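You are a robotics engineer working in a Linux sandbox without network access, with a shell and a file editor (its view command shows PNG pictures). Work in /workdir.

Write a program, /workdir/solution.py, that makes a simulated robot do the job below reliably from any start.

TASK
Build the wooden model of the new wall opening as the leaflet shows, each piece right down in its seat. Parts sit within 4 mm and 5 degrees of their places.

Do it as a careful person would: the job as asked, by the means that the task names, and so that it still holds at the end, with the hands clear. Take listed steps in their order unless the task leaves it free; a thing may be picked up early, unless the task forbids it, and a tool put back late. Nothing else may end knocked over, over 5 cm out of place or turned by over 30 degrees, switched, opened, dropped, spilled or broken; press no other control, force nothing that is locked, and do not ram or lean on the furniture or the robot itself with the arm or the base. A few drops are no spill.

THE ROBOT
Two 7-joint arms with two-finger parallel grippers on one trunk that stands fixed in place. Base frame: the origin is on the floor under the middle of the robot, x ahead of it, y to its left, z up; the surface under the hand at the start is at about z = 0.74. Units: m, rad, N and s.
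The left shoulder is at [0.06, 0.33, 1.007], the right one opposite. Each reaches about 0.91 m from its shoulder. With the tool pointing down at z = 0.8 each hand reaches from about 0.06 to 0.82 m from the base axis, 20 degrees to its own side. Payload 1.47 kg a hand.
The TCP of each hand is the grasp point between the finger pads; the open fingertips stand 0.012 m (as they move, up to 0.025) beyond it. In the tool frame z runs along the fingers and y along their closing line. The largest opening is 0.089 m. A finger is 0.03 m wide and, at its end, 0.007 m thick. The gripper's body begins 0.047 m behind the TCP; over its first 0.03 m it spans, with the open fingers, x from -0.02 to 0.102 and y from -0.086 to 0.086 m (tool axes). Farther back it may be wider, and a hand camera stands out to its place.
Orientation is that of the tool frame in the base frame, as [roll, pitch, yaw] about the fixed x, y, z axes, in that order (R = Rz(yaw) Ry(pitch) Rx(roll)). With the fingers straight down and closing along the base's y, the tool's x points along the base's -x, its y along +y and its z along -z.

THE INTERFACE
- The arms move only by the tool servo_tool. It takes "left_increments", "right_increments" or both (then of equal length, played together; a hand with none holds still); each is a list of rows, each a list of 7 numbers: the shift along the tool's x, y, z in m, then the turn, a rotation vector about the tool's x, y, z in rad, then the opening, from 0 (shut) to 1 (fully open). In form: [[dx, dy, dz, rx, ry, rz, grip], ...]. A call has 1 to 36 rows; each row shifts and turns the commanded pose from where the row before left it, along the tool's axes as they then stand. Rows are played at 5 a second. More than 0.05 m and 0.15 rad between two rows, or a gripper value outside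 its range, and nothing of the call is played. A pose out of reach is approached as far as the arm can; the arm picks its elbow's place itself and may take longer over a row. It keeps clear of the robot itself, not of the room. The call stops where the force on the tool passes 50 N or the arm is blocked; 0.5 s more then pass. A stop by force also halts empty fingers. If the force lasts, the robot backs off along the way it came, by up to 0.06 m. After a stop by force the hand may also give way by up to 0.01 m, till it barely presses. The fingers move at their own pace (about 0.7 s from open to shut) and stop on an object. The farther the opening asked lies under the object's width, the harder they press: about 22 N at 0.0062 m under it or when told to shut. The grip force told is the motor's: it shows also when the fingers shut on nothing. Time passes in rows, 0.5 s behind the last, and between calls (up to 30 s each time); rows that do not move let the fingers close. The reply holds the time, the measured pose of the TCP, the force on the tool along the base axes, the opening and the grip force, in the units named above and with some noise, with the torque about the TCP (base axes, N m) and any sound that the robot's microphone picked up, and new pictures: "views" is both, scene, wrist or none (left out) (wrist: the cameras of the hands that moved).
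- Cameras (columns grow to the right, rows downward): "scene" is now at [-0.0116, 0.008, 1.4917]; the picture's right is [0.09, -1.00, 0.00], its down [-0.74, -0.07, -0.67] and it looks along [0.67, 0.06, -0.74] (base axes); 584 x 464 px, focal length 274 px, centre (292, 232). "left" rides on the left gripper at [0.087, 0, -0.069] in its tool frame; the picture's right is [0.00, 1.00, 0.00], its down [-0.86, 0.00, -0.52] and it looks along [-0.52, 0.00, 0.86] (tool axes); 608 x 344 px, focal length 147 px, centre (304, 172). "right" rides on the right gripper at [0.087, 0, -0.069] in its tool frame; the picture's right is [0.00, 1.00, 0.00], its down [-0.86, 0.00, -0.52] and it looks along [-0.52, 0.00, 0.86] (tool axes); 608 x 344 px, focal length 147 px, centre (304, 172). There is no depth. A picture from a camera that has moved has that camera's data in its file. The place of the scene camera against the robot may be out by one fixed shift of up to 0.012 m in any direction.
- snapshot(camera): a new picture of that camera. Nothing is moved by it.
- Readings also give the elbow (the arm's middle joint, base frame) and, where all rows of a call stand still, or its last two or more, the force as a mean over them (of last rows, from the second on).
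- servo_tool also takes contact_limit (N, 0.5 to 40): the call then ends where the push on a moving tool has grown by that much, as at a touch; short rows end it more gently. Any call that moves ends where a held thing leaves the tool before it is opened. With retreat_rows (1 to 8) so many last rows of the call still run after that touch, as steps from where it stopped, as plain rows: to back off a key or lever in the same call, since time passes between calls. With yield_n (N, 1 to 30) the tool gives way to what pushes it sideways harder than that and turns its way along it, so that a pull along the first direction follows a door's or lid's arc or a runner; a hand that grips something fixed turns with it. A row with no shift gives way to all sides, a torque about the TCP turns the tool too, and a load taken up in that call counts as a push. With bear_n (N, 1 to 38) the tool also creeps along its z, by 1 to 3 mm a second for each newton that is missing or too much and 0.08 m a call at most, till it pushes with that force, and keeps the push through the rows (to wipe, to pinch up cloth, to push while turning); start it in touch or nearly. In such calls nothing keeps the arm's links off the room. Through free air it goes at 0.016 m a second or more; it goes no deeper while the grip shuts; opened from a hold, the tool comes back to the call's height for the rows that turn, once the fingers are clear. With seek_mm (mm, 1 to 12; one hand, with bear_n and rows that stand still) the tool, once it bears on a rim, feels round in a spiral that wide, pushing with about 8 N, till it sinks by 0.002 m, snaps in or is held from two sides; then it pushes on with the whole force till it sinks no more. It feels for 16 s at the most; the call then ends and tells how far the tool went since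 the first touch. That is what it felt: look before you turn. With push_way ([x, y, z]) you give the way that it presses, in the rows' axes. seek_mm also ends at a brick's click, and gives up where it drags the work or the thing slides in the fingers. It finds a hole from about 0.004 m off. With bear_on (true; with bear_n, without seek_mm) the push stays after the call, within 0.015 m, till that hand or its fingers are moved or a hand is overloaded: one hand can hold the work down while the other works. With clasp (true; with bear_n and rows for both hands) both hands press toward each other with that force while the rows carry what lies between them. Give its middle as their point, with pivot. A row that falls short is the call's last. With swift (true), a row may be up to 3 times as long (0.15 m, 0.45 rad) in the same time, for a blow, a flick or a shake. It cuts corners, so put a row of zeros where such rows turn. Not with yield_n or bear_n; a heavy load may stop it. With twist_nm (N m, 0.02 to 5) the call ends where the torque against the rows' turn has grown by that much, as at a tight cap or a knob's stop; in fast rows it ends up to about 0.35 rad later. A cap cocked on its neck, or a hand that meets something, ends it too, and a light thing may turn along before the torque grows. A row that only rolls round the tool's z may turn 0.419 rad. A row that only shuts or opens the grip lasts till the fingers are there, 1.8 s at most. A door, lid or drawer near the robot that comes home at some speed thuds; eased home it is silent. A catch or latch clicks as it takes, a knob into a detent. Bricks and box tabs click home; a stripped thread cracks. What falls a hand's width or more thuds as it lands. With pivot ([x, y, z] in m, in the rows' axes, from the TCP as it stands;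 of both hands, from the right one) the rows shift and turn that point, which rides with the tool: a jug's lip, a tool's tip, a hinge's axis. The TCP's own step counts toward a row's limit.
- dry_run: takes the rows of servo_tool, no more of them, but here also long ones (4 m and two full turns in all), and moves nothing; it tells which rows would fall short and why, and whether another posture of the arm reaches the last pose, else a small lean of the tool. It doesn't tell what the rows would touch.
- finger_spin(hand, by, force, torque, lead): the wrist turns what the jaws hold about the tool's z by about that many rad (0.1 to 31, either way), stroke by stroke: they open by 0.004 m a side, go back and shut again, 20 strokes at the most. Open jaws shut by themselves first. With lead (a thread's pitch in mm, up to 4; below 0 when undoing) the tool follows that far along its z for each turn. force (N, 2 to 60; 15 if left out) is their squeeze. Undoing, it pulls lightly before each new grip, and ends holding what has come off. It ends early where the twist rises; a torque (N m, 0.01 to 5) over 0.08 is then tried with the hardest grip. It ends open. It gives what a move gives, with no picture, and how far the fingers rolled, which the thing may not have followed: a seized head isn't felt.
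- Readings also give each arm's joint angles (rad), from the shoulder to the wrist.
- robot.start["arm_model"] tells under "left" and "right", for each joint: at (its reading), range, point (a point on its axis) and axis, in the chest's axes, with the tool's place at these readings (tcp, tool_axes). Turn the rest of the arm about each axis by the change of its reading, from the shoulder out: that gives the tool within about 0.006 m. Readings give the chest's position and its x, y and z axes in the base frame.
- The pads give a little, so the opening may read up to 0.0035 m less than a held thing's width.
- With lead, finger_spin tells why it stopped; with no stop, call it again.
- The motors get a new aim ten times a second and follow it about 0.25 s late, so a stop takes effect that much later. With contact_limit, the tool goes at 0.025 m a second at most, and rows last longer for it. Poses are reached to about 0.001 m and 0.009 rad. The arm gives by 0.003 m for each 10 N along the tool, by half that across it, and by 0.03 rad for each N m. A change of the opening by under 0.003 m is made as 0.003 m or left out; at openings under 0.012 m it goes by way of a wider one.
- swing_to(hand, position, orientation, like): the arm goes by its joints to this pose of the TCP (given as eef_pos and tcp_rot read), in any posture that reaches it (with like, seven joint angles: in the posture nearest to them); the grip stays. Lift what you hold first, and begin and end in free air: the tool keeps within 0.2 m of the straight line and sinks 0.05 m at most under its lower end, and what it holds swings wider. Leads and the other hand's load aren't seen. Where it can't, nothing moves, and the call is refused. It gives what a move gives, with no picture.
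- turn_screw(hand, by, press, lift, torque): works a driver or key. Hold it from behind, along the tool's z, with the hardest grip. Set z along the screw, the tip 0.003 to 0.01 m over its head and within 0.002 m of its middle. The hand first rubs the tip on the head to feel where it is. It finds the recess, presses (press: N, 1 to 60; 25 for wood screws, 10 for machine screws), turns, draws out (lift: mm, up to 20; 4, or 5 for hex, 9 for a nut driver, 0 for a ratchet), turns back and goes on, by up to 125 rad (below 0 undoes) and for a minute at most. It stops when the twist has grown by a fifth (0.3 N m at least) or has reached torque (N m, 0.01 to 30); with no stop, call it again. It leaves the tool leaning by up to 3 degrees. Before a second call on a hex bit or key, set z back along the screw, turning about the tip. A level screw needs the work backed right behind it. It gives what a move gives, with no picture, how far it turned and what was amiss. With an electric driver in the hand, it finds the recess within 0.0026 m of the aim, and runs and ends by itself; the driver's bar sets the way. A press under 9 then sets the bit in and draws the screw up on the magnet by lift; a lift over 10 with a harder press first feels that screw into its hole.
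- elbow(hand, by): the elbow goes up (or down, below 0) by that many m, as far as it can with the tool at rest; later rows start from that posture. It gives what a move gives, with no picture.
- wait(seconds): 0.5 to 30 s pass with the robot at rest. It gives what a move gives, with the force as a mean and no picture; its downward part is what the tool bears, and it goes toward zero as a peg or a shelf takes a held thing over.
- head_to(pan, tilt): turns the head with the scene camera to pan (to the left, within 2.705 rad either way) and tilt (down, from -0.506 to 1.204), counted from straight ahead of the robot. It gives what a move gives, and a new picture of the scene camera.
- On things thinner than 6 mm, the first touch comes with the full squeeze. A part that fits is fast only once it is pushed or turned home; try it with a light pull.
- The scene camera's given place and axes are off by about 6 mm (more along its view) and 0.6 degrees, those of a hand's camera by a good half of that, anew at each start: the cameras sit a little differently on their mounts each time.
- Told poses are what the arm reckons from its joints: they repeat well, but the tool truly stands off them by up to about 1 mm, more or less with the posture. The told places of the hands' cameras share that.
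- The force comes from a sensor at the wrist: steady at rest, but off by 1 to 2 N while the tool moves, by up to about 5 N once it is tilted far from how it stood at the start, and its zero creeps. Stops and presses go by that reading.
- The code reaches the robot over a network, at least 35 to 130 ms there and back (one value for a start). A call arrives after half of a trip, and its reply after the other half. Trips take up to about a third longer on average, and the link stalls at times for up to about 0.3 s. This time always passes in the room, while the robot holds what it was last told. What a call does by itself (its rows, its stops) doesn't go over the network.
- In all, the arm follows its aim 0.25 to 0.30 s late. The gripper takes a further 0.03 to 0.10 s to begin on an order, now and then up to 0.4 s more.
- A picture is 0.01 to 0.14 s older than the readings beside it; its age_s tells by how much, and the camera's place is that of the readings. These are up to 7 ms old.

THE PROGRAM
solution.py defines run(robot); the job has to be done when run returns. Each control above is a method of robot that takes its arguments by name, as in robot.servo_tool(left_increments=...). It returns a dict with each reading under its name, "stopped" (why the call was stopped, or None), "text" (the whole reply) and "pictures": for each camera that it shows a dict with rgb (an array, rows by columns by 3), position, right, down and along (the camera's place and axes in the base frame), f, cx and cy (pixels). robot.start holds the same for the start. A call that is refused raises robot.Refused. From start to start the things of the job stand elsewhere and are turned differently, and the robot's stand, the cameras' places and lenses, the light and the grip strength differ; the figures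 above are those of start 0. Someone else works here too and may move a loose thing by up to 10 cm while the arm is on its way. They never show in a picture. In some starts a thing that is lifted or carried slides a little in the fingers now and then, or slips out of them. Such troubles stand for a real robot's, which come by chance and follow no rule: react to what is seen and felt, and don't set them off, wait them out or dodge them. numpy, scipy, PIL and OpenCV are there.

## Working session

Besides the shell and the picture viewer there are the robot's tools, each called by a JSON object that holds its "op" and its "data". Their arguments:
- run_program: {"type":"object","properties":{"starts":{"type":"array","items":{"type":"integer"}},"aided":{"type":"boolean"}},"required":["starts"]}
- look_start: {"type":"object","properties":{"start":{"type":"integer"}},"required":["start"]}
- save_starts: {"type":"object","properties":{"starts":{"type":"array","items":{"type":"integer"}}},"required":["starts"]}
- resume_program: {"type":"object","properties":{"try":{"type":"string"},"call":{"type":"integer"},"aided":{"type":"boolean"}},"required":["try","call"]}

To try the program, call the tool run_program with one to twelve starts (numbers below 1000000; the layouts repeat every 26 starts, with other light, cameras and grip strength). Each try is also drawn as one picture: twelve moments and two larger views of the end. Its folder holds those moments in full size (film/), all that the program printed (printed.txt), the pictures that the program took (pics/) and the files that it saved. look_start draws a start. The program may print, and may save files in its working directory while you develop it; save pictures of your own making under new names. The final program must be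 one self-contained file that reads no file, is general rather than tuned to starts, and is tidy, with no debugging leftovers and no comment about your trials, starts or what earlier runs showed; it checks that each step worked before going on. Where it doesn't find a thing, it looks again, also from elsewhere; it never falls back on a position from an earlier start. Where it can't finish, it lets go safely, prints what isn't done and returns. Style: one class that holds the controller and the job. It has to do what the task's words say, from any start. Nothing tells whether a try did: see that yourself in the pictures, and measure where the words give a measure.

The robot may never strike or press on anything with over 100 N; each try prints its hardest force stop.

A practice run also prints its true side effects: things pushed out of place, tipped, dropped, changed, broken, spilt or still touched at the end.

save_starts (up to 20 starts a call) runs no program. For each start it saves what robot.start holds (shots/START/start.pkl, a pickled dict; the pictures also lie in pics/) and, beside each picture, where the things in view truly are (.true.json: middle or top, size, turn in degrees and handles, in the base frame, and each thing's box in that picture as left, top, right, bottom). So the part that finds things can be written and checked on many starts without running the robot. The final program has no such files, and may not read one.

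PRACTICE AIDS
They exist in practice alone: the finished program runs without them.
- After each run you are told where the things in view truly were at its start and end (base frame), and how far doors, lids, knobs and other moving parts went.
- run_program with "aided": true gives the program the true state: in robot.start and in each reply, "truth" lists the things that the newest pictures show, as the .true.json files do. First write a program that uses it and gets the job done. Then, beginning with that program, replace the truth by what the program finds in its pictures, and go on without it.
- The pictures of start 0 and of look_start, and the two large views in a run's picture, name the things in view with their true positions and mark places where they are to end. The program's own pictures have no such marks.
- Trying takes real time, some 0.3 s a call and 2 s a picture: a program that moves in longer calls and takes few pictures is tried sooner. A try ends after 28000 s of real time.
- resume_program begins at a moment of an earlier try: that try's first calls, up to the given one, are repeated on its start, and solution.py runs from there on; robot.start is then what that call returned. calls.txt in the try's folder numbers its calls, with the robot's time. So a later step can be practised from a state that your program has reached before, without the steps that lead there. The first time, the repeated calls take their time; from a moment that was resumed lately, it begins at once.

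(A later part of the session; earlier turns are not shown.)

```bash
cd /workdir && cat src/a_math.py src/b_shapes.py
```

```text
"""Builds the wooden framing model of the new wall opening, as its leaflet shows."""
import functools
import itertools
import math
from types import SimpleNamespace as Record

import cv2
import numpy as np
from scipy.ndimage import map_coordinates, uniform_filter1d
from scipy.spatial.transform import Rotation

MM = 0.001
HANDS = ("left", "right")
SIDE = {"left": 1.0, "right": -1.0}
OTHER = {"left": "right", "right": "left"}
FULL_OPENING = 0.089
FINGERS_DOWN = np.diag([1.0, -1.0, -1.0])
UP = np.array([0.0, 0.0, 1.0])
inverse = np.linalg.inv


# Frames are 4 x 4 matrices.

def rotation(vector):
    return cv2.Rodrigues(np.asarray(vector, float))[0]


def rotvec(matrix):
    return Rotation.from_matrix(matrix).as_rotvec()


def pose(position=(0.0, 0.0, 0.0), matrix=None):
    result = np.eye(4)
    result[:3, 3] = position
    if matrix is not None:
        result[:3, :3] = matrix
    return result


def twisted(twist):
    return pose(twist[:3], rotation(twist[3:]))


def flat_pose(x, y, z, yaw=0.0):
    return pose((x, y, z), rotation((0.0, 0.0, yaw)))


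def apply(frame, points):
    return np.asarray(points) @ frame[:3, :3].T + frame[:3, 3]


def turned(point, vector):
    """A turn about a point."""
    return pose(point, rotation(vector)) @ pose(-np.asarray(point))


def carried(frame, balls):
    """Balls (x, y, z, radius) that ride with a frame."""
    return np.c_[apply(frame, balls[:, :3]), balls[:, 3]]


def shifted(frame, offset):
    return pose(offset) @ frame


def raised(frame, height):
    return shifted(frame, (0.0, 0.0, height))


def wrap(angle):
    return (angle + math.pi) % (2 * math.pi) - math.pi


def yaw_of(frame):
    return math.atan2(frame[1, 0], frame[0, 0])


def distance(first, second):
    return float(np.linalg.norm(first[:3, 3] - second[:3, 3]))


def angle_between(first, second):
    return float(np.linalg.norm(rotvec(first[:3, :3].T @ second[:3, :3])))


def alignment(start, end):
    """The smallest turn, as a rotation vector, that lays one unit vector along the line of another."""
    axis = np.cross(start, end) * math.copysign(1.0, start @ end)
    size = max(np.linalg.norm(axis), 1e-9)
    return axis / size * math.asin(min(1.0, size))


def level_across(way):
    """The level unit vector at a right angle to a direction."""
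    across = np.cross(UP, way) + (0.0, 1e-6, 0.0)
    return across / np.linalg.norm(across)


def tool_pose(position, heading, tilt, roll=0.0):
    """Tool with its camera towards the heading and its fingers leaning that way by tilt, to the left by roll."""
    turn = rotation((0, 0, heading)) @ rotation((roll, 0, 0)) @ rotation((0, -tilt, 0))
    return pose(position, turn @ FINGERS_DOWN)


def lean_and_spin(frame):
    """Splits a tool's orientation into a lean from straight down and a spin about the fingers."""
    x, y, z = frame[:3, 2]
    size = math.hypot(x, y)
    lean = np.array([y, -x, 0.0]) * math.atan2(size, -z) / max(size, 1e-9)
    upright = rotation(-lean) @ frame[:3, 0]
    return lean, math.atan2(upright[1], upright[0])


# Shapes are given in mm, from the middle of a thing's underside. A box is (x0, x1, y0, y1, z0, z1).

def outline(x0, x1, y0, y1, z):
    corners = [(x0, y0, z), (x1, y0, z), (x1, y1, z), (x0, y1, z)]
    return list(zip(corners, corners[1:] + corners[:1]))


def uprights(x0, x1, y0, y1, z0, z1):
    return [((x, y, z0), (x, y, z1)) for x in (x0, x1) for y in (y0, y1)]


def box_edges(x0, x1, y0, y1, z0, z1):
    return outline(x0, x1, y0, y1, z0) + outline(x0, x1, y0, y1, z1) + uprights(x0, x1, y0, y1, z0, z1)


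def hole(x, y, z):
    return outline(x - 5.3, x + 5.3, y - 9.3, y + 9.3, z)


def notched_top(half_length, plain, notched, notch_back, z):
    """Outline of a top face with the six joist notches in one of its long sides."""
    corners = [(half_length, notched, z), (half_length, plain, z), (-half_length, plain, z), (-half_length, notched, z)]
    for x in NOTCHES:
        corners += [(x - 5.3, notched, z), (x - 5.3, notch_back, z), (x + 5.3, notch_back, z), (x + 5.3, notched, z)]
    return list(zip(corners, corners[1:] + corners[:1]))


def spread(low, high, pitch, margin=0.5):
    count = max(1, round((high - low) / pitch))
    return low + (high - low) * (np.arange(count) + margin) / (count - 1 + 2 * margin)


def shape(painted, edges):
    """Solid boxes, points on their faces with the paint there, and points along the visible edges."""
    boxes = np.array([box for box, _ in painted], float).reshape(-1, 3, 2).transpose(0, 2, 1)
    spots, paints, points, ways = [], [], [], []
    for (low, high), (_, paint) in zip(boxes, painted):
        for axis, level in itertools.product(range(3), range(2)):
            grid = [spread(low[i], high[i], max(9, (high[i] - low[i]) / 12)) for i in range(3)]
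            grid[axis] = [(low, high)[level][axis]]
            face = list(itertools.product(*grid))
            if min(np.delete(high - low, axis)) > 4:
                spots += face
                paints += [paint] * len(face)
    for start, end in np.array(edges, float):
        length = np.linalg.norm(end - start)
        for share in spread(0, length, min(max(3.5, length / 24), length / 2), 0.8) / length:
            points.append(start + share * (end - start))
            ways.append(end - start)
    balls = [(*middle, 0.6 * min(high - low)) for low, high in boxes if min(high - low) < 40 and max(high - low) > 40
             for middle in itertools.product(*(spread(low[i], high[i], max(9, 0.7 * min(high - low))) for i in range(3)))]
    low, high = boxes[:, 0].min(0) * MM, boxes[:, 1].max(0) * MM
    return Record(boxes=boxes * MM, coats=[paint for _, paint in painted], balls=np.array(balls) * MM,
                  corners=np.array([corner for box in boxes for corner in itertools.product(*box.T)]) * MM,
                  high=high, size=high - low, middle=(low + high) / 2, along=int(np.argmax(high - low)),
                  spots=np.array(spots) * MM, paints=np.array(paints), points=np.array(points) * MM, ways=np.array(ways) * MM)


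def stud_shape(length, paint):
    edges = uprights(-5, 5, -9, 9, 6, length - 6) + outline(-3.5, 3.5, -7.5, 7.5, 0) + outline(-3.5, 3.5, -7.5, 7.5, length)
    return shape([((-5, 5, -9, 9, 4, length - 4), paint), ((-3.5, 3.5, -7.5, 7.5, 0, length), paint)],
                 edges + outline(-5, 5, -9, 9, 5)[::2])


LW, LD, LY, LZ = 213, 187, 150, 268
NOTCHES = (-135, -81, -27, 27, 81, 135)
SHAPES = {
    "base": shape(
        [((-170, 170, -82, 82, 0, 37), "wood"), ((-170, 170, -82, -34, 37, 38), "wood"),
         ((-170, 170, -34, 56, 37, 38), "floor"), ((-170, 170, 56, 82, 38, 238), "white")],
        box_edges(-170, 170, -82, 82, 0, 38) + uprights(-170, 170, 56, 82, 38, 238)
        + notched_top(170, 82, 56, 68.3, 238) + [((-170, y, 38), (170, y, 38)) for y in (-34, 56)]
        + [edge for x in (-145, -88, -75, 75, 88, 145) for edge in hole(x, -50, 38)]),
    "rack": shape(
        [((-56, 56, -135, 135, 0, 24), "wood")],
        box_edges(-56, 56, -135, 135, 0, 24) + [edge for x in (-32, 32) for y in range(-112, 113, 56) for edge in hole(x, y, 24)]),
    "leaflet": shape(
        [((-LW, LW, 1, LD, 0, 3), "white")],
        outline(-LW, LW, 0, LD, 3) + [((-LW, LY, LZ), (LW, LY, LZ))] + [((x, 0, 3), (x, LY, LZ)) for x in (-LW, LW)]),
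    "board": shape([((-LW, LW, 1, 6, 0, math.hypot(LY, LZ - 3)), "print")], outline(-LW, LW, 0, 0, 0)[:1]),
    "plate": shape(
        [((-156.5, 156.5, -16, 16, 0, 19), "wood"), ((-156.5, 156.5, -16, 2, 19, 33), "red")],
        box_edges(-156.5, 156.5, -16, 16, 0, 19) + notched_top(156.5, -16, 2, -10.3, 33)),
    "header": shape(
        [((-82.7, 82.7, -14, 14, 0, 28), "orange")]
        + [((x, x + 6.8, y, y + 4.7, 0, 28), "orange") for x in (-89.5, 82.7) for y in (-14, 9.3)],
        [((-89.5, y, z), (89.5, y, z)) for y in (-14, 14) for z in (0, 28)] + uprights(-89.5, 89.5, -14, 14, 0, 28)
        + [((x, -9.3, 28), (x, 9.3, 28)) for x in (-82.7, 82.7)]
        + [((x, y, 28), (x, y + 4.7, 28)) for x in (-89.5, 89.5) for y in (-14, 9.3)]
        + [edge for x in (-48, 0, 48) for edge in hole(x, 0, 28)]),
    "joist": shape([((-4.8, 4.8, -63.8, 63.8, 0.8, 21.2), "yellow")], box_edges(-4.8, 4.8, -63.8, 63.8, 0.8, 21.2)),
    "jack": stud_shape(140, "red"),
    "long": stud_shape(210, "wood"),
    "short": stud_shape(53, "wood"),
}
RACK_SLOTS = [("short", -32, -112)] + [(kind, x, y) for x in (-32, 32) for kind, y in
                                       (("short", -56), ("jack", 0), ("long", 56), ("long", 112))]
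RACK_DEPTH = 4 * MM
BOARD = pose((0, 0, 3 * MM), rotation((-math.atan2(LY, LZ - 3), 0, 0)))

# Paints against the table's colour, as logarithms: red / green and blue / green, how these two change with
# the brightness, their spreads, and the least brightness.
PAINTS = {
    "table": ((0.0, 0.0), (0.0, 0.0), (0.07, 0.09), -2.0),
    "white": ((-0.38, 0.34), (0.0, 0.0), (0.11, 0.12), 0.5),
    "wood": ((-0.10, -0.25), (-0.07, 0.11), (0.08, 0.14), 0.0),
    "yellow": ((-0.10, -0.56), (-0.06, 0.12), (0.08, 0.16), -0.4),
    "floor": ((0.29, -0.75), (0.0, 0.0), (0.11, 0.19), -0.8),
    "orange": ((0.41, -0.9), (-0.1, 0.0), (0.14, 0.28), -1.0),
    "red": ((0.38, -0.28), (0.0, 0.0), (0.15, 0.15), -0.7),
}


# What a paint turns into under glare, and the paints that a piece of each paint can't be told from.
PALER = {"yellow": "wood"}
LOOKALIKES = {"wood": ("wood", "yellow"), "yellow": ("wood", "yellow"), "orange": ("orange", "floor", "red"), "red": ("red", "orange")}


def bar(paint, height, half_x, half_y, gap):
    """Pattern of a painted rectangle with bare table around it."""
    x, y = half_x + gap, half_y + gap
    share = half_y / (half_x + half_y)
    return [(paint, height, [((-half_x, half_x, -half_y, half_y), 1.0),
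                             ((x, x + 9, -half_y, half_y), -0.15 - 0.2 * share), ((-x - 9, -x, -half_y, half_y), -0.15 - 0.2 * share),
                             ((-half_x, half_x, y, y + 9), -0.35 + 0.2 * share), ((-half_x, half_x, -y - 9, -y), -0.35 + 0.2 * share)])]


# What a thing looks like from above: layers of (paint, height, rectangles with their weights).
PATTERNS = {
    "base": [("white", 238, [((-170, 170, 56, 82), 0.5), ((-170, 170, 26, 46), -0.15), ((-170, 170, 92, 112), -0.15),
                             ((176, 200, 56, 82), -0.1), ((-200, -176, 56, 82), -0.1)]),
             ("floor", 38, [((-170, 170, -34, 30), 0.5)]), ("wood", 38, [((-170, 170, -82, -34), 0.4)])],
    "rack": bar("wood", 18, 56, 135, 8),
    "leaflet": [("white", 3, [((-LW, LW, 2, 14), 0.5), ((-LW, LW, -14, -2), -0.5)]),
                ("white", LZ, [((-LW, LW, LY - 14, LY - 2), 0.3), ((-LW, LW, LY + 4, LY + 16), -0.3)]),
                ("white", LZ / 2, [((s * (LW - 7) - 6, s * (LW - 7) + 6, LY / 2 - 20, LY / 2 + 20), 0.2) for s in (-1, 1)]
                 + [((s * (LW + 9) - 6, s * (LW + 9) + 6, LY / 2 - 20, LY / 2 + 20), -0.2) for s in (-1, 1)])],
    "plate": [(paint, height, [((x0, x1, y0 - 7, y1 - 7), weight) for (x0, x1, y0, y1), weight in parts])
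              for paint, height, parts in bar("red", 28, 156, 9, 8)] + [("wood", 15, [((-156, 156, 4, 16), 0.3)])],
    "header": bar("orange", 18, 88, 14, 9),
    "joist": bar("yellow", 13, 5, 64, 9),
}

# How far a pose may be off before a fit: shifts (m) and turns (rad) along the thing's own axes.
ON_TABLE = np.array([0.01, 0.01, 1e-4, 1e-4, 1e-4, 0.1])
ANYHOW = np.array([0.005, 0.005, 0.005, 0.1, 0.1, 0.1])
BETWEEN_PADS = np.array([0.008, 1e-4, 0.008, 0.002, 0.1, 0.002])
MOUNT_ERROR = np.array([0.003, 0.003, 0.004, 0.007, 0.007, 0.007])
POSTURE_ERROR = np.array([0.0005, 0.0005, 0.0005, 0.001, 0.001, 0.001])
BENCH = (0.16, 0.99, -0.66, 0.64)
PADS = np.array([0.0, 0.0, 0.012])


def fingertip(opening):
    """How far the fingertips stand beyond the grasp point."""
    return math.sqrt(0.0547 ** 2 - (opening / 2 - 0.0095) ** 2) - 0.03


def hand_boxes(opening):
    inner, tip = opening / 2, fingertip(opening)
    right = np.array([[(-0.017, inner - 0.001, tip - 0.06), (0.017, inner + 0.009, tip + 0.001)],
                      [(-0.017, inner - 0.001, tip - 0.06), (0.017, inner + 0.016, tip - 0.03)],
                      [(-0.013, inner - 0.001, -0.08), (0.013, 0.056 + 0.37 * opening, tip - 0.045)]])
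    left = np.sort(right * (1, -1, 1), axis=1)
    return np.concatenate([right, left, [[(-0.03, -0.055, -0.15), (0.023, 0.055, -0.046)], [(-0.045, -0.045, -0.3), (0.045, 0.045, -0.12)]]])


def meetings(starts, ways, frame, boxes):
    """For each ray and box, after how much of its way the ray is in the box; infinite if never."""
    back = inverse(frame)
    starts, ways = apply(back, starts)[..., None, :], (ways @ back[:3, :3].T)[:, None]
    ways = np.where(np.abs(ways) < 1e-9, 1e-9, ways)
    first, second = (boxes[:, 0] + 2e-4 - starts) / ways, (boxes[:, 1] - 2e-4 - starts) / ways
    enter, leave = np.minimum(first, second).max(2), np.maximum(first, second).min(2)
    return np.where((enter < leave) & (leave > 0), enter, np.inf)


def paint_chance(tone, paint):
    """For each pixel, how likely it shows that paint rather than the table or something else."""
    def likeness(name):
        hue, drift, spreads, dimmest = PAINTS[name]
        brightness = tone[..., 1:2]
        miss = (((tone[..., ::2] - brightness - hue - brightness * drift) / spreads) ** 2).sum(-1)
        return np.exp(-miss / 2) * np.clip((tone[..., 1] - dimmest) / 0.5 + 0.5, 0, 1)

    own = likeness(paint)
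    rival = 0.0 if paint == "table" else likeness("table") * np.clip((1.2 - tone[..., 1]) / 0.6, 0, 1)
    return (own / (own + rival + 0.04)).astype(np.float32)


def stencil(parts, yaw, pitch):
    """A pattern's rectangles, turned by yaw, on a grid with that pitch."""
    size = math.ceil(max(math.hypot(max(-x0, x1), max(-y0, y1)) for (x0, x1, y0, y1), _ in parts) * MM / pitch) + 1
    down, across = np.mgrid[-size:size + 1, -size:size + 1] * pitch / MM
    x, y = across * math.cos(yaw) + down * math.sin(yaw), down * math.cos(yaw) - across * math.sin(yaw)
    result = np.zeros(x.shape, np.float32)
    for (x0, x1, y0, y1), weight in parts:
        inside = np.minimum(np.minimum(x - x0, x1 - x), np.minimum(y - y0, y1 - y))
        cover = np.clip(inside * MM / pitch + 0.5, 0, 1)
        result += weight * cover / cover.sum()
    return result


def sample(image, pixels):
    pixels = np.asarray(pixels, np.float32)
    return cv2.remap(image, pixels[..., 0], pixels[..., 1], cv2.INTER_CUBIC, borderMode=cv2.BORDER_REPLICATE)


def best_rods(volume, length):
    """The straight rods of that length (in cells) that gather most from a volume, as (share, middle, direction)."""
    chance = np.random.default_rng(0)
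    cells = np.argwhere(volume > max(0.1, 0.5 * volume.max())).astype(float)
    if len(cells) < 2:
        return []
    first = cells[chance.integers(len(cells), size=40000)]
    ways = cells[chance.integers(len(cells), size=40000)] - first
    sizes = np.linalg.norm(ways, axis=1)
    keep = np.flatnonzero((sizes > 0.25 * length) & (sizes < length))[:4000]
    first, ways, steps = first[keep], ways[keep] / sizes[keep, None], np.arange(-round(length), round(length) + 1)
    values = map_coordinates(volume, np.moveaxis(first[:, None] + steps[:, None] * ways[:, None], 2, 0), order=1, cval=-1.0)
    shares = uniform_filter1d(values, round(length), axis=1, mode="constant", cval=-1.0)
    middles, shares = first + steps[shares.argmax(1), None] * ways, shares.max(1)
    rods = []
    while len(rods) < 3 and shares.max(initial=0.0) > 0.05:
        best = shares.argmax()
        rods.append((shares[best], middles[best], ways[best]))
        shares[(np.linalg.norm(middles - middles[best], axis=1) < 0.4 * length) & (np.abs(ways @ ways[best]) > 0.9)] = 0.0
    return rods


def nearest_edges(image, pixels, normals, reach):
    """Offset along each normal to the nearest strong change of colour, and a weight for its strength."""
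    steps = np.arange(-reach - 0.75, reach + 0.76, 0.25)
    profile = sample(image, pixels[:, None] + steps[:, None] * normals[:, None])
    slope = np.linalg.norm(profile[:, 4:] - profile[:, :-4], axis=2)
    contrast = slope / (np.linalg.norm(profile[:, 4:] + profile[:, :-4], axis=2) / 2 + 0.03)
    peak = (slope[:, 1:-1] >= slope[:, :-2]) & (slope[:, 1:-1] > slope[:, 2:])
    merit = peak * np.minimum(contrast[:, 1:-1], 0.5) * np.exp(-1.5 * (steps[3:-3] / reach) ** 2)
    rows, best = np.arange(len(pixels)), merit.argmax(1) + 1
    before, top, after = slope[rows, best - 1], slope[rows, best], slope[rows, best + 1]
    offset = steps[best + 2] + 0.125 * (before - after) / np.minimum(before - 2 * top + after, -1e-9)
    found = merit.max(1) > 0
    return np.where(found, offset, 0.0), found * np.clip((contrast[rows, best] - 0.05) / 0.12, 0, 1)


# The hand as balls (x, y, z, radius) in the tool frame, and the ways to hold the pieces.

HAND_BODY = np.array([(3, y, -66, 24) for y in (-30, -10, 10, 30)] + [(0, y, -100, 32) for y in (-20, 20)]
                     + [(0, 0, z, 44) for z in (-140, -180, -220, -255)]
                     + [(88, 0, -78, 22), (60, 0, -110, 14), (-48, 0, -95, 22)]) * MM

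# The forearm as balls: ahead of the wrist, to its left, radius.
FOREARM = np.array([(back, 0, 60) for back in (0, -70, -140, -210, -280)] + [(back, 50, 45) for back in (0, -70)]) * MM
CRUISE = 1.12


@functools.lru_cache(None)
def hand_balls(opening):
    inner, tip = opening / 2, fingertip(opening)
    balls = [(x, inner + 0.0035, tip - back, 0.004) for x in (-0.012, -0.004, 0.004, 0.012) for back in (0.003, 0.012, 0.021)]
    balls += [(x, inner + 0.008, tip - back, 0.009) for x in (-0.007, 0.007) for back in (0.036, 0.05)]
    balls += list(np.linspace((0, inner + 0.014, tip - 0.052, 0.01), (0, 0.043 + 0.37 * opening, -0.045 - 0.25 * opening, 0.01), 4))
    return np.concatenate([balls, np.array(balls) * (1, -1, 1, 1), HAND_BODY])


STUDS = ("jack", "long", "short")
# Width between the fingers, the piece's axis across them, how deep it sinks into its seat, the pieces that it meets there.
SPECS = {
    "jack": Record(width=0.010, across=0, depth=0.034, meets=None),
    "long": Record(width=0.010, across=0, depth=0.034, meets=None),
    "short": Record(width=0.010, across=0, depth=0.011, meets="header"),
    "joist": Record(width=0.010, across=0, depth=0.014, meets="plate"),
    "header": Record(width=0.028, across=1, depth=0.070, meets="long"),
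    "plate": Record(width=0.032, across=1, depth=0.009, meets="long"),
}
STEPS = ([("jack", x, -50, 4) for x in (75, -75)] + [("long", x, -50, 4) for x in (88, -88)] + [("header", 0, -50, 144)]
         + [("short", x, -50, 161) for x in (48, 0, -48)] + [("long", x, -50, 4) for x in (145, -145)]
         + [("plate", 0, -50, 205)] + [("joist", x, 4, 224) for x in NOTCHES])
HALF_TURN = flat_pose(0, 0, 0, math.pi)
PROBES = np.array([(0, 0, 0), (0, -2.2, 0), (0, 2.2, 0), (-2, 0, 0), (2, 0, 0), (0, -4.2, 0), (0, 4.2, 0)]) * MM
MOST_SLIDE = 0.012
PICK_GAP, PLACE_GAP = 0.022, 0.014
DETOUR, HOPELESS = 3.0, 40.0
PATIENCE, STEPS_PER_SEAT, TIME_ALLOWED = 16, 24, 4500.0
FELL_SHORT = "the arm fell short"
MEETING_PLACES = [flat_pose(x, 0.0, z, yaw) for z in (1.02, 1.12, 1.22) for x in (0.45, 0.35) for yaw in (0.0, 0.5, -0.5)]


@functools.lru_cache(None)
def symmetries(kind):
    """The turns after which a piece looks and fits the same."""
    axes = [] if kind == "plate" else np.eye(3)[2:] if kind == "header" else np.eye(3)
    return [np.eye(4)] + [turned(SHAPES[kind].middle, math.pi * axis) for axis in axes]


def undersides(kind):
    """The sides on which a piece can lie; the plate can also rest on its rim and its ledge."""
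    axes = np.delete(np.eye(3), SHAPES[kind].along, axis=0)
    return np.array([*axes, *-axes] + [(0.0, 0.5 ** 0.5, 0.5 ** 0.5)] * (kind == "plate"))


def rolls(kind, step):
    """The turns about a piece's length, and end for end, after which it fills the same room but looks different."""
    outer = SHAPES[kind]
    along, cross = np.eye(3)[outer.along], np.eye(3)[outer.along - 1]
    ends = [np.eye(4), turned(outer.middle, math.pi * cross)][:1 + (kind == "plate")]
    return [end @ turned(outer.middle, angle * along) for angle in np.arange(0, 2 * math.pi / max(1, len(symmetries(kind)) // 2), step) for end in ends]


@functools.lru_cache(None)
def grips_for(kind, far):
    """Ways to hold a piece, the best first. With a swing, the fingers turn it on the table as they shut."""
    size, spec = SHAPES[kind].high, SPECS[kind]
    length = 1 - spec.across
    shares = (0.0,) if kind in STUDS else (0.0, 0.3, -0.3, 0.55, -0.55, 0.8, -0.8, 1.08, -1.08) if far else (0.0, 0.25, -0.25, 0.5, -0.5)
    swings = (0.0, 0.11, -0.11, 0.25, -0.25, 0.5, -0.5, 0.7, -0.7) if far and kind not in STUDS else (0.0,)
    result = []
    for flip, share, tilt, swing in itertools.product((0, 1), shares, np.arange(0.0, 0.95 if far else 0.75, 0.1), swings):
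        if swing and tilt < 0.35:
            continue
        position = np.zeros(3)
        position[length] = share * size[length]
        position[2] = size[2] - 0.012 * (kind != "short") if kind in STUDS else 0.003 + 0.0245 * math.cos(tilt) + 0.016 * math.sin(tilt)
        tool = tool_pose(position, (length / 2 + flip) * math.pi, tilt)
        pads = apply(tool, (0.0, 0.0, 0.02)) * (1, 1, 0)
        if kind in STUDS or abs(pads[length]) < min(0.115, size[length] - 0.008):
            opening = (spec.width + 0.045 * abs(math.sin(swing))) / math.cos(swing) + (PLACE_GAP if 0 < abs(swing) < 0.3 else PICK_GAP)
            onto_ledge = kind == "plate" and swing * (1 - 2 * flip) < -0.3
            cost = 4 * (tilt - 0.25) ** 2 + 12 * abs(position[length]) + 3 * abs(swing) + 2 * onto_ledge
            result.append(Record(cost=cost, tool=tool, proper=True, width=spec.width, swing=turned(pads, (0.0, 0.0, swing)),
                                 opening=min(FULL_OPENING, opening)))
    return sorted(result, key=lambda grip: grip.cost)


class Trouble(Exception):
    """A step did not work out."""
```

```bash
cd /workdir && cat src/c_see.py
```

```text
class Builder:
    def __init__(self, robot):
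        self.robot = robot
        self.state = dict(robot.start)
        self.aim = {hand: self.tool(hand) for hand in HANDS}
        self.opening = {hand: FULL_OPENING for hand in HANDS}
        chest = np.array(robot.start["chest position"])
        self.shoulder = {hand: chest + robot.start["arm_model"][hand]["point"][0] for hand in HANDS}
        self.mount = {hand: np.zeros(6) for hand in HANDS}
        self.tint = {}
        self.table = 0.74
        self.things = []
        self.base = self.rack = None
        self.clutter = np.zeros((0, 2))
        self.last_seen = None
        self.tried = []
        self.doubts = []
        self.pulls_left = 8
        self.count = 0
        self.seats = [Record(kind=kind, local=pose(np.array(place) * MM), piece=None) for kind, *place in STEPS]

    # ---- what is where

    def add(self, kind, local, parent=None):
        """A thing stands on the table (no parent), in another thing, or in a hand (given by its name)."""
        self.count += 1
        thing = Record(kind=kind, shape=SHAPES[kind], local=local, parent=parent, seat=None, proper=True, misses=0, number=self.count)
        self.things.append(thing)
        return thing

    def anchor(self, parent):
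        if parent is None:
            return pose((0.0, 0.0, self.table))
        return self.tool(parent) if parent in HANDS else self.frame(parent)

    def frame(self, thing):
        return self.anchor(thing.parent) @ thing.local

    def body(self, thing):
        return carried(self.frame(thing), thing.shape.balls)

    def attach(self, thing, parent, frame):
        thing.parent, thing.local = parent, inverse(self.anchor(parent)) @ frame

    def belongs(self, thing, group):
        """Whether a thing is one of the group or stands in one of them."""
        return any(thing is other for other in group) or (isinstance(thing.parent, Record) and self.belongs(thing.parent, group))

    def forget(self, thing):
        self.things = [other for other in self.things if not self.belongs(other, [thing])]

    def tool(self, hand):
        turn = Rotation.from_euler("xyz", self.state[hand + "_tcp_rot"])
        return pose(self.state[hand + "_eef_pos"], turn.as_matrix())

    # ---- seeing

    def view_of(self, hand, picture):
        axes = np.array([picture["right"], picture["down"], picture["along"]], float).T
        return Record(hand=hand, image=(np.asarray(picture["rgb"], np.float32) / 255) ** 2.2,
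                      told=pose(picture["position"], Rotation.from_matrix(axes).as_matrix()), focal=picture["f"],
                      middle=np.array([picture["cx"], picture["cy"]]) - 0.5,
                      error=np.zeros(6), chances={}, tool=self.tool(hand), hands=[self.hand_solid(each) for each in HANDS])

    def hand_solid(self, hand):
        return self.tool(hand), hand_boxes(self.state[hand + "_opening"])

    def camera(self, view):
        return view.told @ twisted(self.mount[view.hand] + view.error)

    def project(self, view, points):
        seen = apply(inverse(self.camera(view)), points)
        return seen[..., :2] / np.maximum(seen[..., 2:], 1e-3) * view.focal + view.middle, seen

    def visible(self, view, points, ignore=()):
        pixels, seen = self.project(view, points)
        height, width = view.image.shape[:2]
        result = (seen[:, 2] > 0.02) & (pixels > 3).all(1) & (pixels < (width - 4, height - 4)).all(1)
        eye = self.camera(view)[:3, 3]
        solids = [(self.frame(thing), thing.shape.boxes) for thing in self.things if not self.belongs(thing, ignore)]
        for frame, boxes in view.hands + solids:
            result[result] = (meetings(points[result], eye - points[result], frame, boxes) >= 1).all(1)
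        return result

    def edge_terms(self, view, thing, pivot, reach):
        """Gaps (px) from a thing's edges to those in a picture, with weights and slopes by its twist and the camera's."""
        frame = self.frame(thing)
        points = apply(frame, thing.shape.points)
        keep = self.visible(view, points)
        points, ways = points[keep], thing.shape.ways[keep] @ frame[:3, :3].T
        pixels, seen = self.project(view, points)
        along = (self.project(view, points + ways * 0.001)[0] - pixels) * 1000
        size = np.linalg.norm(along, axis=1)
        normals = along[:, ::-1] * (1, -1) / np.maximum(size, 1e-9)[:, None]
        gaps, weights = nearest_edges(view.image, pixels, normals, reach) if keep.any() else (size, size)
        pull = np.c_[normals, -(normals * seen[:, :2]).sum(1) / seen[:, 2]] * view.focal / seen[:, 2:]
        own = pull @ self.camera(view)[:3, :3].T @ (frame @ pivot)[:3, :3]
        share = np.clip(size / reach ** 2 / 1.5, 0, 1)
        return Record(gaps=gaps, weights=weights * share, share=share,
                      by_thing=np.c_[own, np.cross(apply(inverse(pivot), thing.shape.points[keep]), own)],
                      by_camera=-np.c_[pull, np.cross(seen, pull)])

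    def fit(self, views, things, leeway, reaches=(3, 2, 1.5), pivot=np.eye(4), calibrate=False):
        """Moves things (and the cameras) till their edges lie on those in the pictures; gives the share that does and their count."""
        count = len(things)
        starts = [thing.local for thing in things]
        values = np.array([np.zeros(6)] * count + [self.mount[hand] for hand in HANDS] + [view.error for view in views])
        stiffness = np.ravel([leeway] * count + [MOUNT_ERROR] * 2 + [POSTURE_ERROR] * len(views)) ** -2.0
        free = slice(None) if calibrate else slice(6 * count)
        for reach in reaches:
            terms, slopes = [], []
            for (shot, view), (index, thing) in itertools.product(enumerate(views), enumerate(things)):
                terms.append(self.edge_terms(view, thing, pivot, reach))
                slope = np.zeros((len(terms[-1].gaps), len(values), 6))
                slope[:, index] = terms[-1].by_thing
                slope[:, count + HANDS.index(view.hand)] = slope[:, count + 2 + shot] = terms[-1].by_camera
                slopes.append(slope.reshape(len(slope), values.size)[:, free])
            slopes = np.concatenate(slopes)
            gaps, strength, share = (np.concatenate([vars(t)[key] for t in terms]) for key in ("gaps", "weights", "share"))
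            step = np.zeros(slopes.shape[1])
            for _ in range(6):
                weights = 2.0 * strength / (1 + ((gaps - slopes @ step) / (reach / 4)) ** 2)
                normal = slopes.T @ (slopes * weights[:, None]) + np.diag(stiffness[free])
                step = np.linalg.solve(normal, slopes.T @ (weights * gaps) - (stiffness * values.ravel())[free])
            values.ravel()[free] += step
            for thing, start, twist in zip(things, starts, values):
                thing.local = start @ pivot @ twisted(twist) @ inverse(pivot)
            self.mount = dict(zip(HANDS, values[count:]))
            for view, error in zip(views, values[count + 2:]):
                view.error = error
        return float((strength * (np.abs(gaps - slopes @ step) < 0.7)).sum() / (share.sum() + 4)), float(share.sum())

    def chance(self, view, paint):
        """Picture of how likely each pixel shows a paint; the table's colour is the yardstick."""
        if not view.chances:
            ground = np.array(list(itertools.product(np.arange(0.22, 0.92, 0.012), np.arange(-0.42, 0.52, 0.012), [self.table])))
            keep = self.visible(view, ground)
            tones = sample(np.log(view.image + 0.003), self.project(view, ground[keep] if keep.any() else ground)[0][None])[0]
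            hues = tones[:, ::2] - tones[:, 1:2]
            tint = self.tint.get(view.hand)
            brown = (hues > (0.15, -0.65)).all(1) if tint is None else (np.abs(hues - tint[::2] + tint[1]) < 0.12).all(1)
            view.tint = np.median(tones[brown] if brown.sum() > 20 else tones if tint is None else [tint], axis=0)
            view.tone = np.log(view.image + 0.003) - view.tint
        if paint not in view.chances:
            view.chances[paint] = paint_chance(view.tone, paint)
        return view.chances[paint]

    def paint_match(self, views, thing):
        """How much of a thing shows its paint, and how many of its spots are in sight."""
        spots = apply(self.frame(thing), thing.shape.spots)
        found = []
        for view in views:
            keep = self.visible(view, spots)
            for paint in set(thing.shape.paints[keep]):
                pixels = self.project(view, spots[keep & (thing.shape.paints == paint)])[0]
                found += list(np.max([sample(self.chance(view, each), pixels[None])[0] for each in (paint, PALER.get(paint, paint))], axis=0))
        return sum(found) / (len(found) + 2), len(found)

    def plan_view(self, views, paint, height, xs, ys, ignore=(), unseen=0.0):
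        """Map of a paint as if it all lay at that height, with known things and the fingers left out."""
        points = np.stack([*np.meshgrid(xs, ys), np.full((len(ys), len(xs)), self.table + height)], axis=-1)
        coarse = cv2.resize(points, (len(xs) // 3, len(ys) // 3))
        weights = np.full(points.shape[:2], 1e-3)
        total = unseen * weights
        for view in views:
            eye = self.camera(view)[:3, 3]
            if eye[2] > self.table + height + 0.03:
                behind = eye + (coarse - eye) * (eye[2] - self.table) / (eye[2] - self.table - height)
                free = self.visible(view, behind.reshape(-1, 3), ignore).reshape(coarse.shape[:2])
                pixels, seen = self.project(view, points)
                weight = (cv2.resize(free.astype(np.float32), (len(xs), len(ys))) > 0.8) / (seen ** 2).sum(-1) ** 2
                total += weight * sample(self.chance(view, paint), pixels.clip(-9, 9999))
                weights += weight
        return (total / weights).astype(np.float32)

    def candidates(self, views, thing, area, yaws):
        """The few poses on the table, within the area, that match a thing's pattern best."""
        pattern = PATTERNS[thing.kind]
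        size = max(np.abs(rectangle).max() for _, _, parts in pattern for rectangle, _ in parts) * MM
        pitch = float(np.clip(size / 40, 0.003, 0.005))
        xs, ys = np.arange(area[0] - size, area[1] + size, pitch), np.arange(area[2] - size, area[3] + size, pitch)
        maps = [self.plan_view(views, paint, height * MM, xs, ys, [thing]) for paint, height, _ in pattern]
        best, best_yaw = np.full(maps[0].shape, -1.0), np.zeros(maps[0].shape)
        for yaw in yaws:
            score = sum(cv2.filter2D(plan, -1, stencil(layer[2], yaw, pitch), borderType=cv2.BORDER_CONSTANT)
                        for plan, layer in zip(maps, pattern))
            best_yaw[score > best] = yaw
            best = np.maximum(best, score)
        best[:, (xs < area[0]) | (xs > area[1])] = best[(ys < area[2]) | (ys > area[3])] = -1.0
        result = []
        while len(result) < 3 and best.max() > 0.2:
            row, column = np.unravel_index(best.argmax(), best.shape)
            result.append(flat_pose(xs[column], ys[row], 0.0, best_yaw[row, column]))
            cv2.circle(best, (int(column), int(row)), round(0.03 / pitch), -1.0, -1)
        return result

    def settle(self, views, thing, start, reaches=(5, 4, 3, 2, 1.5), leeway=ON_TABLE, paint=True):
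        """Fits a thing from a start: where it ends, how well the pictures bear that out (0 to 1), and by how much."""
        thing.local = start
        quality, count = self.fit(views, [thing], leeway, reaches, pose(thing.shape.middle, self.frame(thing)[:3, :3].T))
        if paint and thing.kind != "leaflet":
            studs = [other for other in self.of_kind("long", "jack") if other.parent is thing and thing.kind == "rack"]
            matches = [self.paint_match(views, part) for part in [thing] + studs]
            quality *= math.sqrt(np.clip(np.mean([match for match, spots in matches if spots] or [0.0]) / 0.7, 0, 1))
        others = self.solids([(self.frame(other), other.shape.boxes) for other in self.of_kind("joist", *STUDS) if other is not thing])
        if thing.kind in SPECS and len(others.halves) and (self.gaps(self.body(thing) * (1, 1, 1, 0), others) == 0).mean() > 0.2:
            quality = 0.0
        return Record(local=thing.local, quality=quality, merit=(quality - 0.45) * math.sqrt(count))

    def polish(self, thing, best, fitter):
        """Like edges lie side by side, so a fit is tried again from jumps along and across the thing's length."""
        for _ in range(3):
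            along = best.local[:3, thing.shape.along]
            jumps = [length * along for length in (0.012, 0.027, 0.054)] + [0.009 * level_across(along)]
            rival = max((fitter(shifted(best.local, sign * jump)) for jump in jumps for sign in (-1, 1)), key=lambda each: each.merit)
            if rival.merit < best.merit + 0.15 or rival.quality < best.quality - 0.03:
                break
            best = rival
        thing.local = best.local
        return best

    def matches(self, views, thing, near):
        """Fits of a thing from the places where the pictures show its pattern, near its last place or anywhere."""
        area, flips = BENCH, [np.eye(4)]
        yaws = np.arange(0, math.pi * (1 + (len(PATTERNS[thing.kind]) > 1)), 0.05)
        if near:
            area, yaws = np.repeat(thing.local[:2, 3], 2) + (-0.14, 0.14, -0.14, 0.14), yaw_of(thing.local) + np.arange(-0.8, 0.81, 0.05)
        elif thing.kind in ("base", "rack", "plate"):
            flips.append(flat_pose(0, sum(PATTERNS[thing.kind][0][2][0][0][2:]) * MM, 0, math.pi))
        return [self.settle(views, thing, local @ flip) for local in self.candidates(views, thing, area, yaws) for flip in flips]

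    def search(self, views, thing, near=False, least=0.65):
        """Puts a thing where the pictures show it; tells whether they do."""
        last = thing.local
        best = max(self.matches(views, thing, near), key=lambda each: each.quality, default=Record(quality=0.0))
        if 0.3 < best.quality < 0.85 or (thing.kind == "plate" and best.quality):
            best = self.polish(thing, best, functools.partial(self.settle, views, thing))
        thing.local = best.local if best.quality > least else last
        self.note("search", thing.kind, best.quality, thing.local[:2, 3])
        return best.quality > least

    def discover(self, views, kind, least=0.65):
        """Adds a thing of that kind if the pictures show one that isn't known yet."""
        thing = self.add(kind, flat_pose(0.0, 0.0, -1.0))
        if kind == "leaflet":
            self.add("board", BOARD, thing)
        if kind == "rack":
            for stud, x, y in RACK_SLOTS:
                self.add(stud, pose((x * MM, y * MM, RACK_DEPTH)), thing)
        if self.search(views, thing, least=least):
            return thing
        self.forget(thing)
        return None

    def scenery(self, view):
        """What the known things put into a picture of half its size: depth and paint."""
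        rows, columns = np.mgrid[0.5:view.image.shape[0]:2, 0.5:view.image.shape[1]:2]
        camera = self.camera(view)
        rays = np.c_[(np.c_[columns.ravel(), rows.ravel()] - view.middle) / view.focal, np.ones(rows.size)] @ camera[:3, :3].T
        solids = view.hands + [(self.frame(thing), thing.shape.boxes) for thing in self.things]
        coats = ["hand"] * sum(len(boxes) for _, boxes in view.hands) + [coat for thing in self.things for coat in thing.shape.coats]
        depths = np.concatenate([meetings(camera[:3, 3], rays, frame, boxes) for frame, boxes in solids], axis=1)
        depth = depths.min(1).reshape(rows.shape)
        return depth, np.where(depth < np.inf, np.array(coats)[depths.argmin(1)].reshape(rows.shape), "table")

    def traces(self, view, kind, points):
        """How much a picture speaks for (1) or against (-1) an unknown piece at these points, and which it sees."""
        paints = set(SHAPES[kind].coats)
        depth, coats = self.scenery(view)
        alike = np.isin(coats, ["print", "hand"] + [name for paint in paints for name in LOOKALIKES[paint]])
        alike = cv2.resize(cv2.dilate(alike.astype(np.float32), np.ones((3, 3))), view.image.shape[1::-1])
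        evidence = np.minimum(2 * np.max([self.chance(view, paint) for paint in paints], axis=0) - 1, 1 - alike)
        pixels, seen = self.project(view, points)
        column, row = np.moveaxis(np.clip(pixels.round(), 0, np.array(view.image.shape[1::-1]) - 1).astype(int), -1, 0)
        sees = (np.abs(pixels - np.stack([column, row], axis=-1)) < 1).all(-1) & (seen[..., 2] < depth[row // 2, column // 2])
        return cv2.blur(evidence, (2, 2))[row, column] * sees, sees

    def rods(self, views, kind, area):
        """Poses in space along which the pictures show the paint of a piece that isn't known."""
        outer, pitch = SHAPES[kind], 0.006
        grid = np.moveaxis(np.mgrid[area[0]:area[1]:pitch, area[2]:area[3]:pitch, self.table:self.table + 0.28:pitch], 0, -1)
        evidence, count = np.sum([self.traces(view, kind, grid) for view in views], axis=0)
        for share, middle, way in best_rods(evidence / (count + 1), outer.size.max() / pitch):
            self.note("rod", share, grid[0, 0, 0] + pitch * middle, way)
            axes = np.roll(np.c_[way, level_across(way), np.cross(way, level_across(way))], outer.along, axis=1)
            yield pose(grid[0, 0, 0] + pitch * middle - self.table * UP, axes) @ pose(-outer.middle)

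    def laid_flat(self, kind, local):
        """The nearest pose in which a piece lies at rest on the table."""
        outer, down = SHAPES[kind], min(undersides(kind) @ local[:3, :3].T, key=lambda way: way[2])
        flat = turned(apply(local, outer.middle), alignment(down, UP)) @ local
        return raised(flat, -apply(flat, outer.corners)[:, 2].min())

    def rest(self, piece):
        """Turns a loose piece's frame the right way up where its symmetry allows, and lays it flat if it nearly is."""
        local = max((piece.local @ turn for turn in symmetries(piece.kind)), key=lambda each: each[2, 2])
        flat = self.laid_flat(piece.kind, local)
        near = np.abs(apply(flat, piece.shape.corners) - apply(local, piece.shape.corners)).max() < 0.0055
        piece.local = flat if near else local
        return near

    def settle_anyhow(self, views, piece, start):
        """Fits a piece that may lean in any way; one that has nothing to lean on is less likely."""
        self.settle(views, piece, start, (4, 3, 2), ANYHOW, paint=False)
        flat = self.rest(piece)
        result = self.settle(views, piece, piece.local, (2, 1.5))
        if not flat and self.gaps(self.body(piece), self.obstacles([piece])).min() > 0.006:
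            result.merit -= 0.2 * abs(result.merit)
        return result

    def locate(self, views, kind, area):
        """Adds a piece that may lie or lean in any way, if the pictures show one that isn't known yet."""
        outer = SHAPES[kind]
        rods = [raised(rod, -0.2 * np.sort(outer.size)[1]) for rod in self.rods(views, kind, area)]
        piece, fits = self.add(kind, np.eye(4)), []
        for start in [rod @ roll for rod in rods for roll in rolls(kind, math.pi / 4)]:
            fits.append(self.settle_anyhow(views, piece, start))
            if apply(start, outer.middle)[2] < 0.06 and (undersides(kind) @ start[2, :3]).min() < -0.92:
                flat = self.laid_flat(kind, start)
                fits += [self.settle(views, piece, shifted(flat, aside * level_across(flat[:3, outer.along]))) for aside in (-0.008, 0.0, 0.008)]
        homes = [self.frame(self.rack) @ slot for slot in self.free_slots(kind)] + [self.seat_frame(self.next_seat(kind))]
        homes = [self.settle_anyhow(views, piece, raised(home, -self.table)) for home in homes]
        fits = [self.polish(piece, fit, functools.partial(self.settle_anyhow, views, piece))
                for fit in sorted(fits + homes, key=lambda each: -each.merit)[:3]]
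        fits += [Record(local=home.local, quality=home.quality, merit=home.merit + 1.5) for home in homes]
        best = max(fits, key=lambda each: each.merit)
        piece.local = best.local
        self.rest(piece)
        self.note("locate", kind, best.merit, best.quality, apply(self.frame(piece), piece.shape.middle), piece.local[2, :3], np.sort([each.merit for each in fits])[-4:])
        if best.quality > 0.55 and best.merit > 2.6:
            return piece
        self.forget(piece)
        return None

    def free_slots(self, kind):
        slots = [pose((x * MM, y * MM, RACK_DEPTH)) for stud, x, y in RACK_SLOTS if stud == kind]
        return [slot for slot in slots if all(stud.parent is not self.rack or distance(stud.local, slot) > 0.01 for stud in self.of_kind(kind))]

    def note(self, *words):
        pass

    def of_kind(self, *kinds):
        return [thing for thing in self.things if thing.kind in kinds]

    def look(self, hand):
        self.move(hand, self.aim[hand], views="wrist")
        return self.view_of(hand, self.state["pictures"][hand])
```

```bash
cd /workdir && cat src/d_move.py
```

```text
    # ---- moving

    def call(self, control, **arguments):
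        reply = getattr(self.robot, control)(**arguments)
        self.state.update(reply)
        for hand in HANDS:
            piece = self.held(hand)
            if piece and self.opening[hand] == 0 and self.state[hand + "_opening"] < 0.005:
                self.lose(piece)
                raise Trouble("the %s slipped out of the %s hand" % (piece.kind, hand))
        return reply

    def lose(self, piece):
        self.last_seen = apply(self.frame(piece), piece.shape.middle)
        if piece.seat:
            piece.seat.piece = None
        self.forget(piece)

    def held(self, hand):
        return next((thing for thing in self.things if thing.parent == hand), None)

    def force(self, hand):
        return np.array(self.state[hand + "_wrist_force"], float)

    def bearing(self, hand, position):
        return math.atan2(position[1] - self.shoulder[hand][1], position[0] - self.shoulder[hand][0])

    def posture(self, hand, tool):
        """The arm behind a tool pose, elbow up: its stretch, room to the robot's body, wrist angles and forearm."""
        axis, shoulder = tool[:3, 2], self.shoulder[hand]
        out = tool[:3, 3] - 0.247 * axis - shoulder
        radial = out - (out @ axis) * axis
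        radial /= np.linalg.norm(radial)
        wrist = out - 0.076 * radial
        stretch = float(np.linalg.norm(wrist))
        slope = math.acos(min(1.0, (0.035 + stretch ** 2) / (0.7024 * stretch))) - math.asin(wrist[2] / stretch) + 0.222
        x, y = wrist[:2] / np.linalg.norm(wrist[:2])
        forearm = np.array([(x * math.cos(slope), y * math.cos(slope), -math.sin(slope)), (-y, x, 0.0)])
        top = (shoulder + out)[:2]
        room = min(stretch - 0.21, math.hypot(*top) - 0.17, math.dist(top, self.shoulder[OTHER[hand]][:2]) - 0.24)
        return Record(stretch=stretch, room=room, spin=math.atan2(radial @ tool[:3, 1], radial @ tool[:3, 0]),
                      bend=math.atan2(forearm[0] @ radial, forearm[0] @ axis),
                      balls=np.c_[shoulder + wrist + FOREARM[:, :2] @ forearm, FOREARM[:, 2]])

    def strain(self, hand, tool):
        """How awkward a tool pose is for an arm; infinite where it is out of reach."""
        arm = self.posture(hand, tool)
        if arm.room < 0 or arm.stretch > 0.64 or abs(arm.spin) > 2.5 or tool[1, 3] * SIDE[hand] < -0.26:
            return math.inf
        return 2000 * max(0.0, arm.stretch - 0.6) ** 2 + 0.08 * arm.spin ** 2 + 3 * max(0.0, 0.13 - arm.bend)

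    def solids(self, placed_boxes):
        backs = np.array([inverse(frame) for frame, boxes in placed_boxes for _ in boxes]).reshape(-1, 4, 4)
        boxes = np.array([box for _, boxes in placed_boxes for box in boxes]).reshape(-1, 2, 3)
        return Record(turns=backs[:, :3, :3].reshape(-1, 3).T, shifts=backs[:, :3, 3] - boxes.mean(1), halves=(boxes[:, 1] - boxes[:, 0]) / 2)

    def obstacles(self, ignore=(), hands=()):
        """The things that stand about, and these hands with what they hold."""
        return self.solids([(self.frame(thing), thing.shape.boxes) for thing in self.things
                            if not self.belongs(thing, ignore) and (thing.parent not in HANDS or thing.parent in hands)]
                           + [self.hand_solid(hand) for hand in hands])

    def gaps(self, balls, obstacles):
        """Distance from each ball to the nearest obstacle."""
        inside = np.abs((balls[:, :3] @ obstacles.turns).reshape(len(balls), -1, 3) + obstacles.shifts) - obstacles.halves
        return np.sqrt((np.maximum(inside, 0) ** 2).sum(2).min(1, initial=1.0)) - balls[:, 3]

    def placed(self, hand, tools, balls):
        """Balls that ride with the tool, and those of the forearm, at each of these tool poses."""
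        return np.concatenate([carried(tool, balls) for tool in tools] + [self.posture(hand, tool).balls for tool in tools])

    def clearance(self, hand, tools, balls, obstacles, table=True):
        placed = self.placed(hand, tools, balls)
        floor = (placed[:, 2] - placed[:, 3]).min() - self.table if table else math.inf
        return min(float(self.gaps(placed, obstacles).min()), floor)

    def load_balls(self, hand):
        piece = self.held(hand)
        if piece is None:
            return hand_balls(self.opening[hand])
        return np.concatenate([hand_balls(self.state[hand + "_opening"]), carried(piece.local, piece.shape.balls)])

    def between(self, hand, start, end, step, wrist=0.0):
        """Poses on the straight way between two, spinning the way that the last joint allows."""
        lean0, spin0 = lean_and_spin(start)
        lean1, spin1 = lean_and_spin(end)
        middle = self.bearing(hand, start[:3, 3]) + SIDE[hand] * wrist
        spin0 = middle + wrap(spin0 - middle)
        middle = self.bearing(hand, end[:3, 3])
        spin1 = spin0 + wrap(spin1 - spin0) if angle_between(start, end) < 0.2 else middle + wrap(spin1 - middle)
        angle = np.linalg.norm(lean1 - lean0) + abs(spin1 - spin0)
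        count = max(1, math.ceil(max(distance(start, end) / step, angle / min(0.147, 5 * step)) - 1e-6))
        result = []
        for share in np.arange(1, count + 1) / count:
            turn = rotation(lean0 + share * (lean1 - lean0)) @ rotation((0, 0, spin0 + share * (spin1 - spin0)))
            result.append(pose(start[:3, 3] + share * (end[:3, 3] - start[:3, 3]), turn @ FINGERS_DOWN))
        return result

    def path(self, hand, targets, step):
        poses, wrist = [self.aim[hand]], self.state[hand + "_joint angles"][6]
        for target in targets:
            poses += self.between(hand, poses[-1], target, step, wrist)
            wrist = 0.0
        return poses

    def move(self, hand, *targets, step=0.048, opening=None, **options):
        """Goes straight through the targets; gives why it was stopped, or None."""
        if opening is not None:
            self.opening[hand] = opening
        poses = self.path(hand, targets, step)
        grip = min(1.0, self.opening[hand] / FULL_OPENING)
        changes = [inverse(before) @ after for before, after in zip(poses, poses[1:])]
        rows = [[*map(float, change[:3, 3]), *map(float, rotvec(change[:3, :3])), grip] for change in changes]
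        for first in range(0, len(rows), 36):
            stopped = self.call("servo_tool", **{hand + "_increments": rows[first:first + 36]}, **options)["stopped"]
            self.aim[hand] = poses[min(first + 36, len(rows))]
            if not stopped and (distance(self.aim[hand], self.tool(hand)) > 0.012 or angle_between(self.aim[hand], self.tool(hand)) > 0.08):
                stopped = FELL_SHORT
            if stopped:
                self.aim[hand] = self.tool(hand)
                return stopped
        return None

    def set_fingers(self, hand, opening):
        self.move(hand, self.aim[hand], opening=opening)

    def within_reach(self, hand, tool, height):
        tool = raised(tool, height - tool[2, 3])
        bearing = self.bearing(hand, tool[:3, 3])
        for _ in range(30):
            if self.posture(hand, tool).stretch < 0.62:
                break
            tool = shifted(tool, (-0.01 * math.cos(bearing), -0.01 * math.sin(bearing), 0.0))
        return tool

    def routes(self, hand, start, goal):
        """Ways to the goal as lists of poses, the plain ones first."""
        yield [goal]
        top = max(start[2, 3], goal[2, 3])
        for height in top + np.array([0.0, 0.04, 0.08, 0.13, 0.19, 0.26, 0.33]):
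            yield [self.within_reach(hand, start, height), self.within_reach(hand, goal, height), goal]
        chance = np.random.default_rng(0)
        for _ in range(150):
            height = top + chance.uniform(0.0, 0.3)
            ends = []
            for end in (start, goal):
                side = shifted(end, chance.uniform((-0.15, -0.12, 0.0), (0.04, 0.12, 0.0)))
                ends.append([self.within_reach(hand, side, end[2, 3] + chance.uniform(0, 1) ** 2 * (height - end[2, 3])),
                             self.within_reach(hand, side, height)])
            yield ends[0] + ends[1][::-1] + [goal]

    def best_route(self, hand, goal):
        start, balls, obstacles = self.aim[hand], self.load_balls(hand), self.obstacles(hands=[OTHER[hand]])
        spare = [self.clearance(hand, [end], balls, obstacles) for end in (start, goal)]
        best, best_margin = None, -math.inf
        for route in self.routes(hand, start, goal):
            margin = math.inf
            for tool in self.path(hand, route, 0.015)[1:]:
                wanted = min(0.028, *(room - 0.002 + 0.2 * distance(tool, end) for room, end in zip(spare, (start, goal))))
                arm = self.posture(hand, tool)
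                margin = min(margin, self.clearance(hand, [tool], balls, obstacles) - wanted, 0.645 - arm.stretch, (arm.room + 0.01) / 4)
                if margin <= best_margin:
                    break
            if margin > best_margin:
                best, best_margin = route, margin
            if best_margin >= 0:
                break
        self.note("route", len(best), round(best_margin, 3))
        if best_margin < -0.018:
            raise Trouble("no free way for the %s hand" % hand)
        return best

    def travel(self, hand, goal, slack=0.0):
        """Goes to the goal through free air; where the arm falls short by more than the slack, it tries anew."""
        for _ in range(3):
            stopped = self.move(hand, *self.best_route(hand, goal))
            if not stopped or (stopped == FELL_SHORT and distance(self.tool(hand), goal) < slack):
                return
            if stopped != FELL_SHORT:
                break
        raise Trouble("the %s hand was stopped on its way: %s" % (hand, stopped))

    def straighten(self, hand, goal):
        """The elbow drifts sideways as the arm works; high over the goal, it is swung back up."""
        if abs(self.state[hand + "_joint angles"][2]) < 0.25:
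            return
        high = self.within_reach(hand, goal, CRUISE + max(0.0, self.load_depth(hand, goal)))
        self.travel(hand, high, slack=0.05)
        angles = self.state[hand + "_joint angles"]
        like = [-SIDE[hand] * self.bearing(hand, high[:3, 3]), 0.3, 0.0, angles[3], 0.0, angles[5], 0.0]
        try:
            self.call("swing_to", hand=hand, position=high[:3, 3].tolist(), like=like,
                      orientation=Rotation.from_matrix(high[:3, :3]).as_euler("xyz").tolist())
        except self.robot.Refused:
            return
        self.aim[hand] = self.tool(hand)

    def load_depth(self, hand, tool):
        """How far what a hand holds hangs below its fingertips."""
        return tool[2, 3] - 0.025 - apply(tool, self.load_balls(hand)[:, :3])[:, 2].min()

    def park(self, hand):
        goal = tool_pose((0.30, 0.54 * SIDE[hand], 1.14), 0.3 * SIDE[hand], 0.2)
        if distance(self.aim[hand], goal) > 0.06:
            self.travel(hand, goal, slack=0.06)
            if abs(self.state[hand + "_joint angles"][2]) > 1.2:
                self.straighten(hand, goal)

    def use(self, hand):
        self.park(OTHER[hand])

    def steer(self, hand, target, points, tolerance=0.0006):
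        """Nudges the tool till these points, given in its frame, are where the target pose has them."""
        for attempt in range(6):
            reached = apply(self.tool(hand), points)
            miss, middle = apply(target, points) - reached, reached.mean(0)
            self.note("steer", (miss * 1000).round(1).tolist())
            if np.abs(miss * (1, 1, 0.3)).max() < tolerance + 0.0001 * attempt or np.abs(miss.mean(0)).max() > 0.006:
                return
            lever = reached[0] - middle
            turn = np.cross(lever, miss[0] - miss.mean(0)) / max(lever @ lever, 1e-9)
            if self.move(hand, shifted(turned(middle, 0.6 * turn) @ self.aim[hand], 0.7 * miss.mean(0)), contact_limit=6):
                return
```

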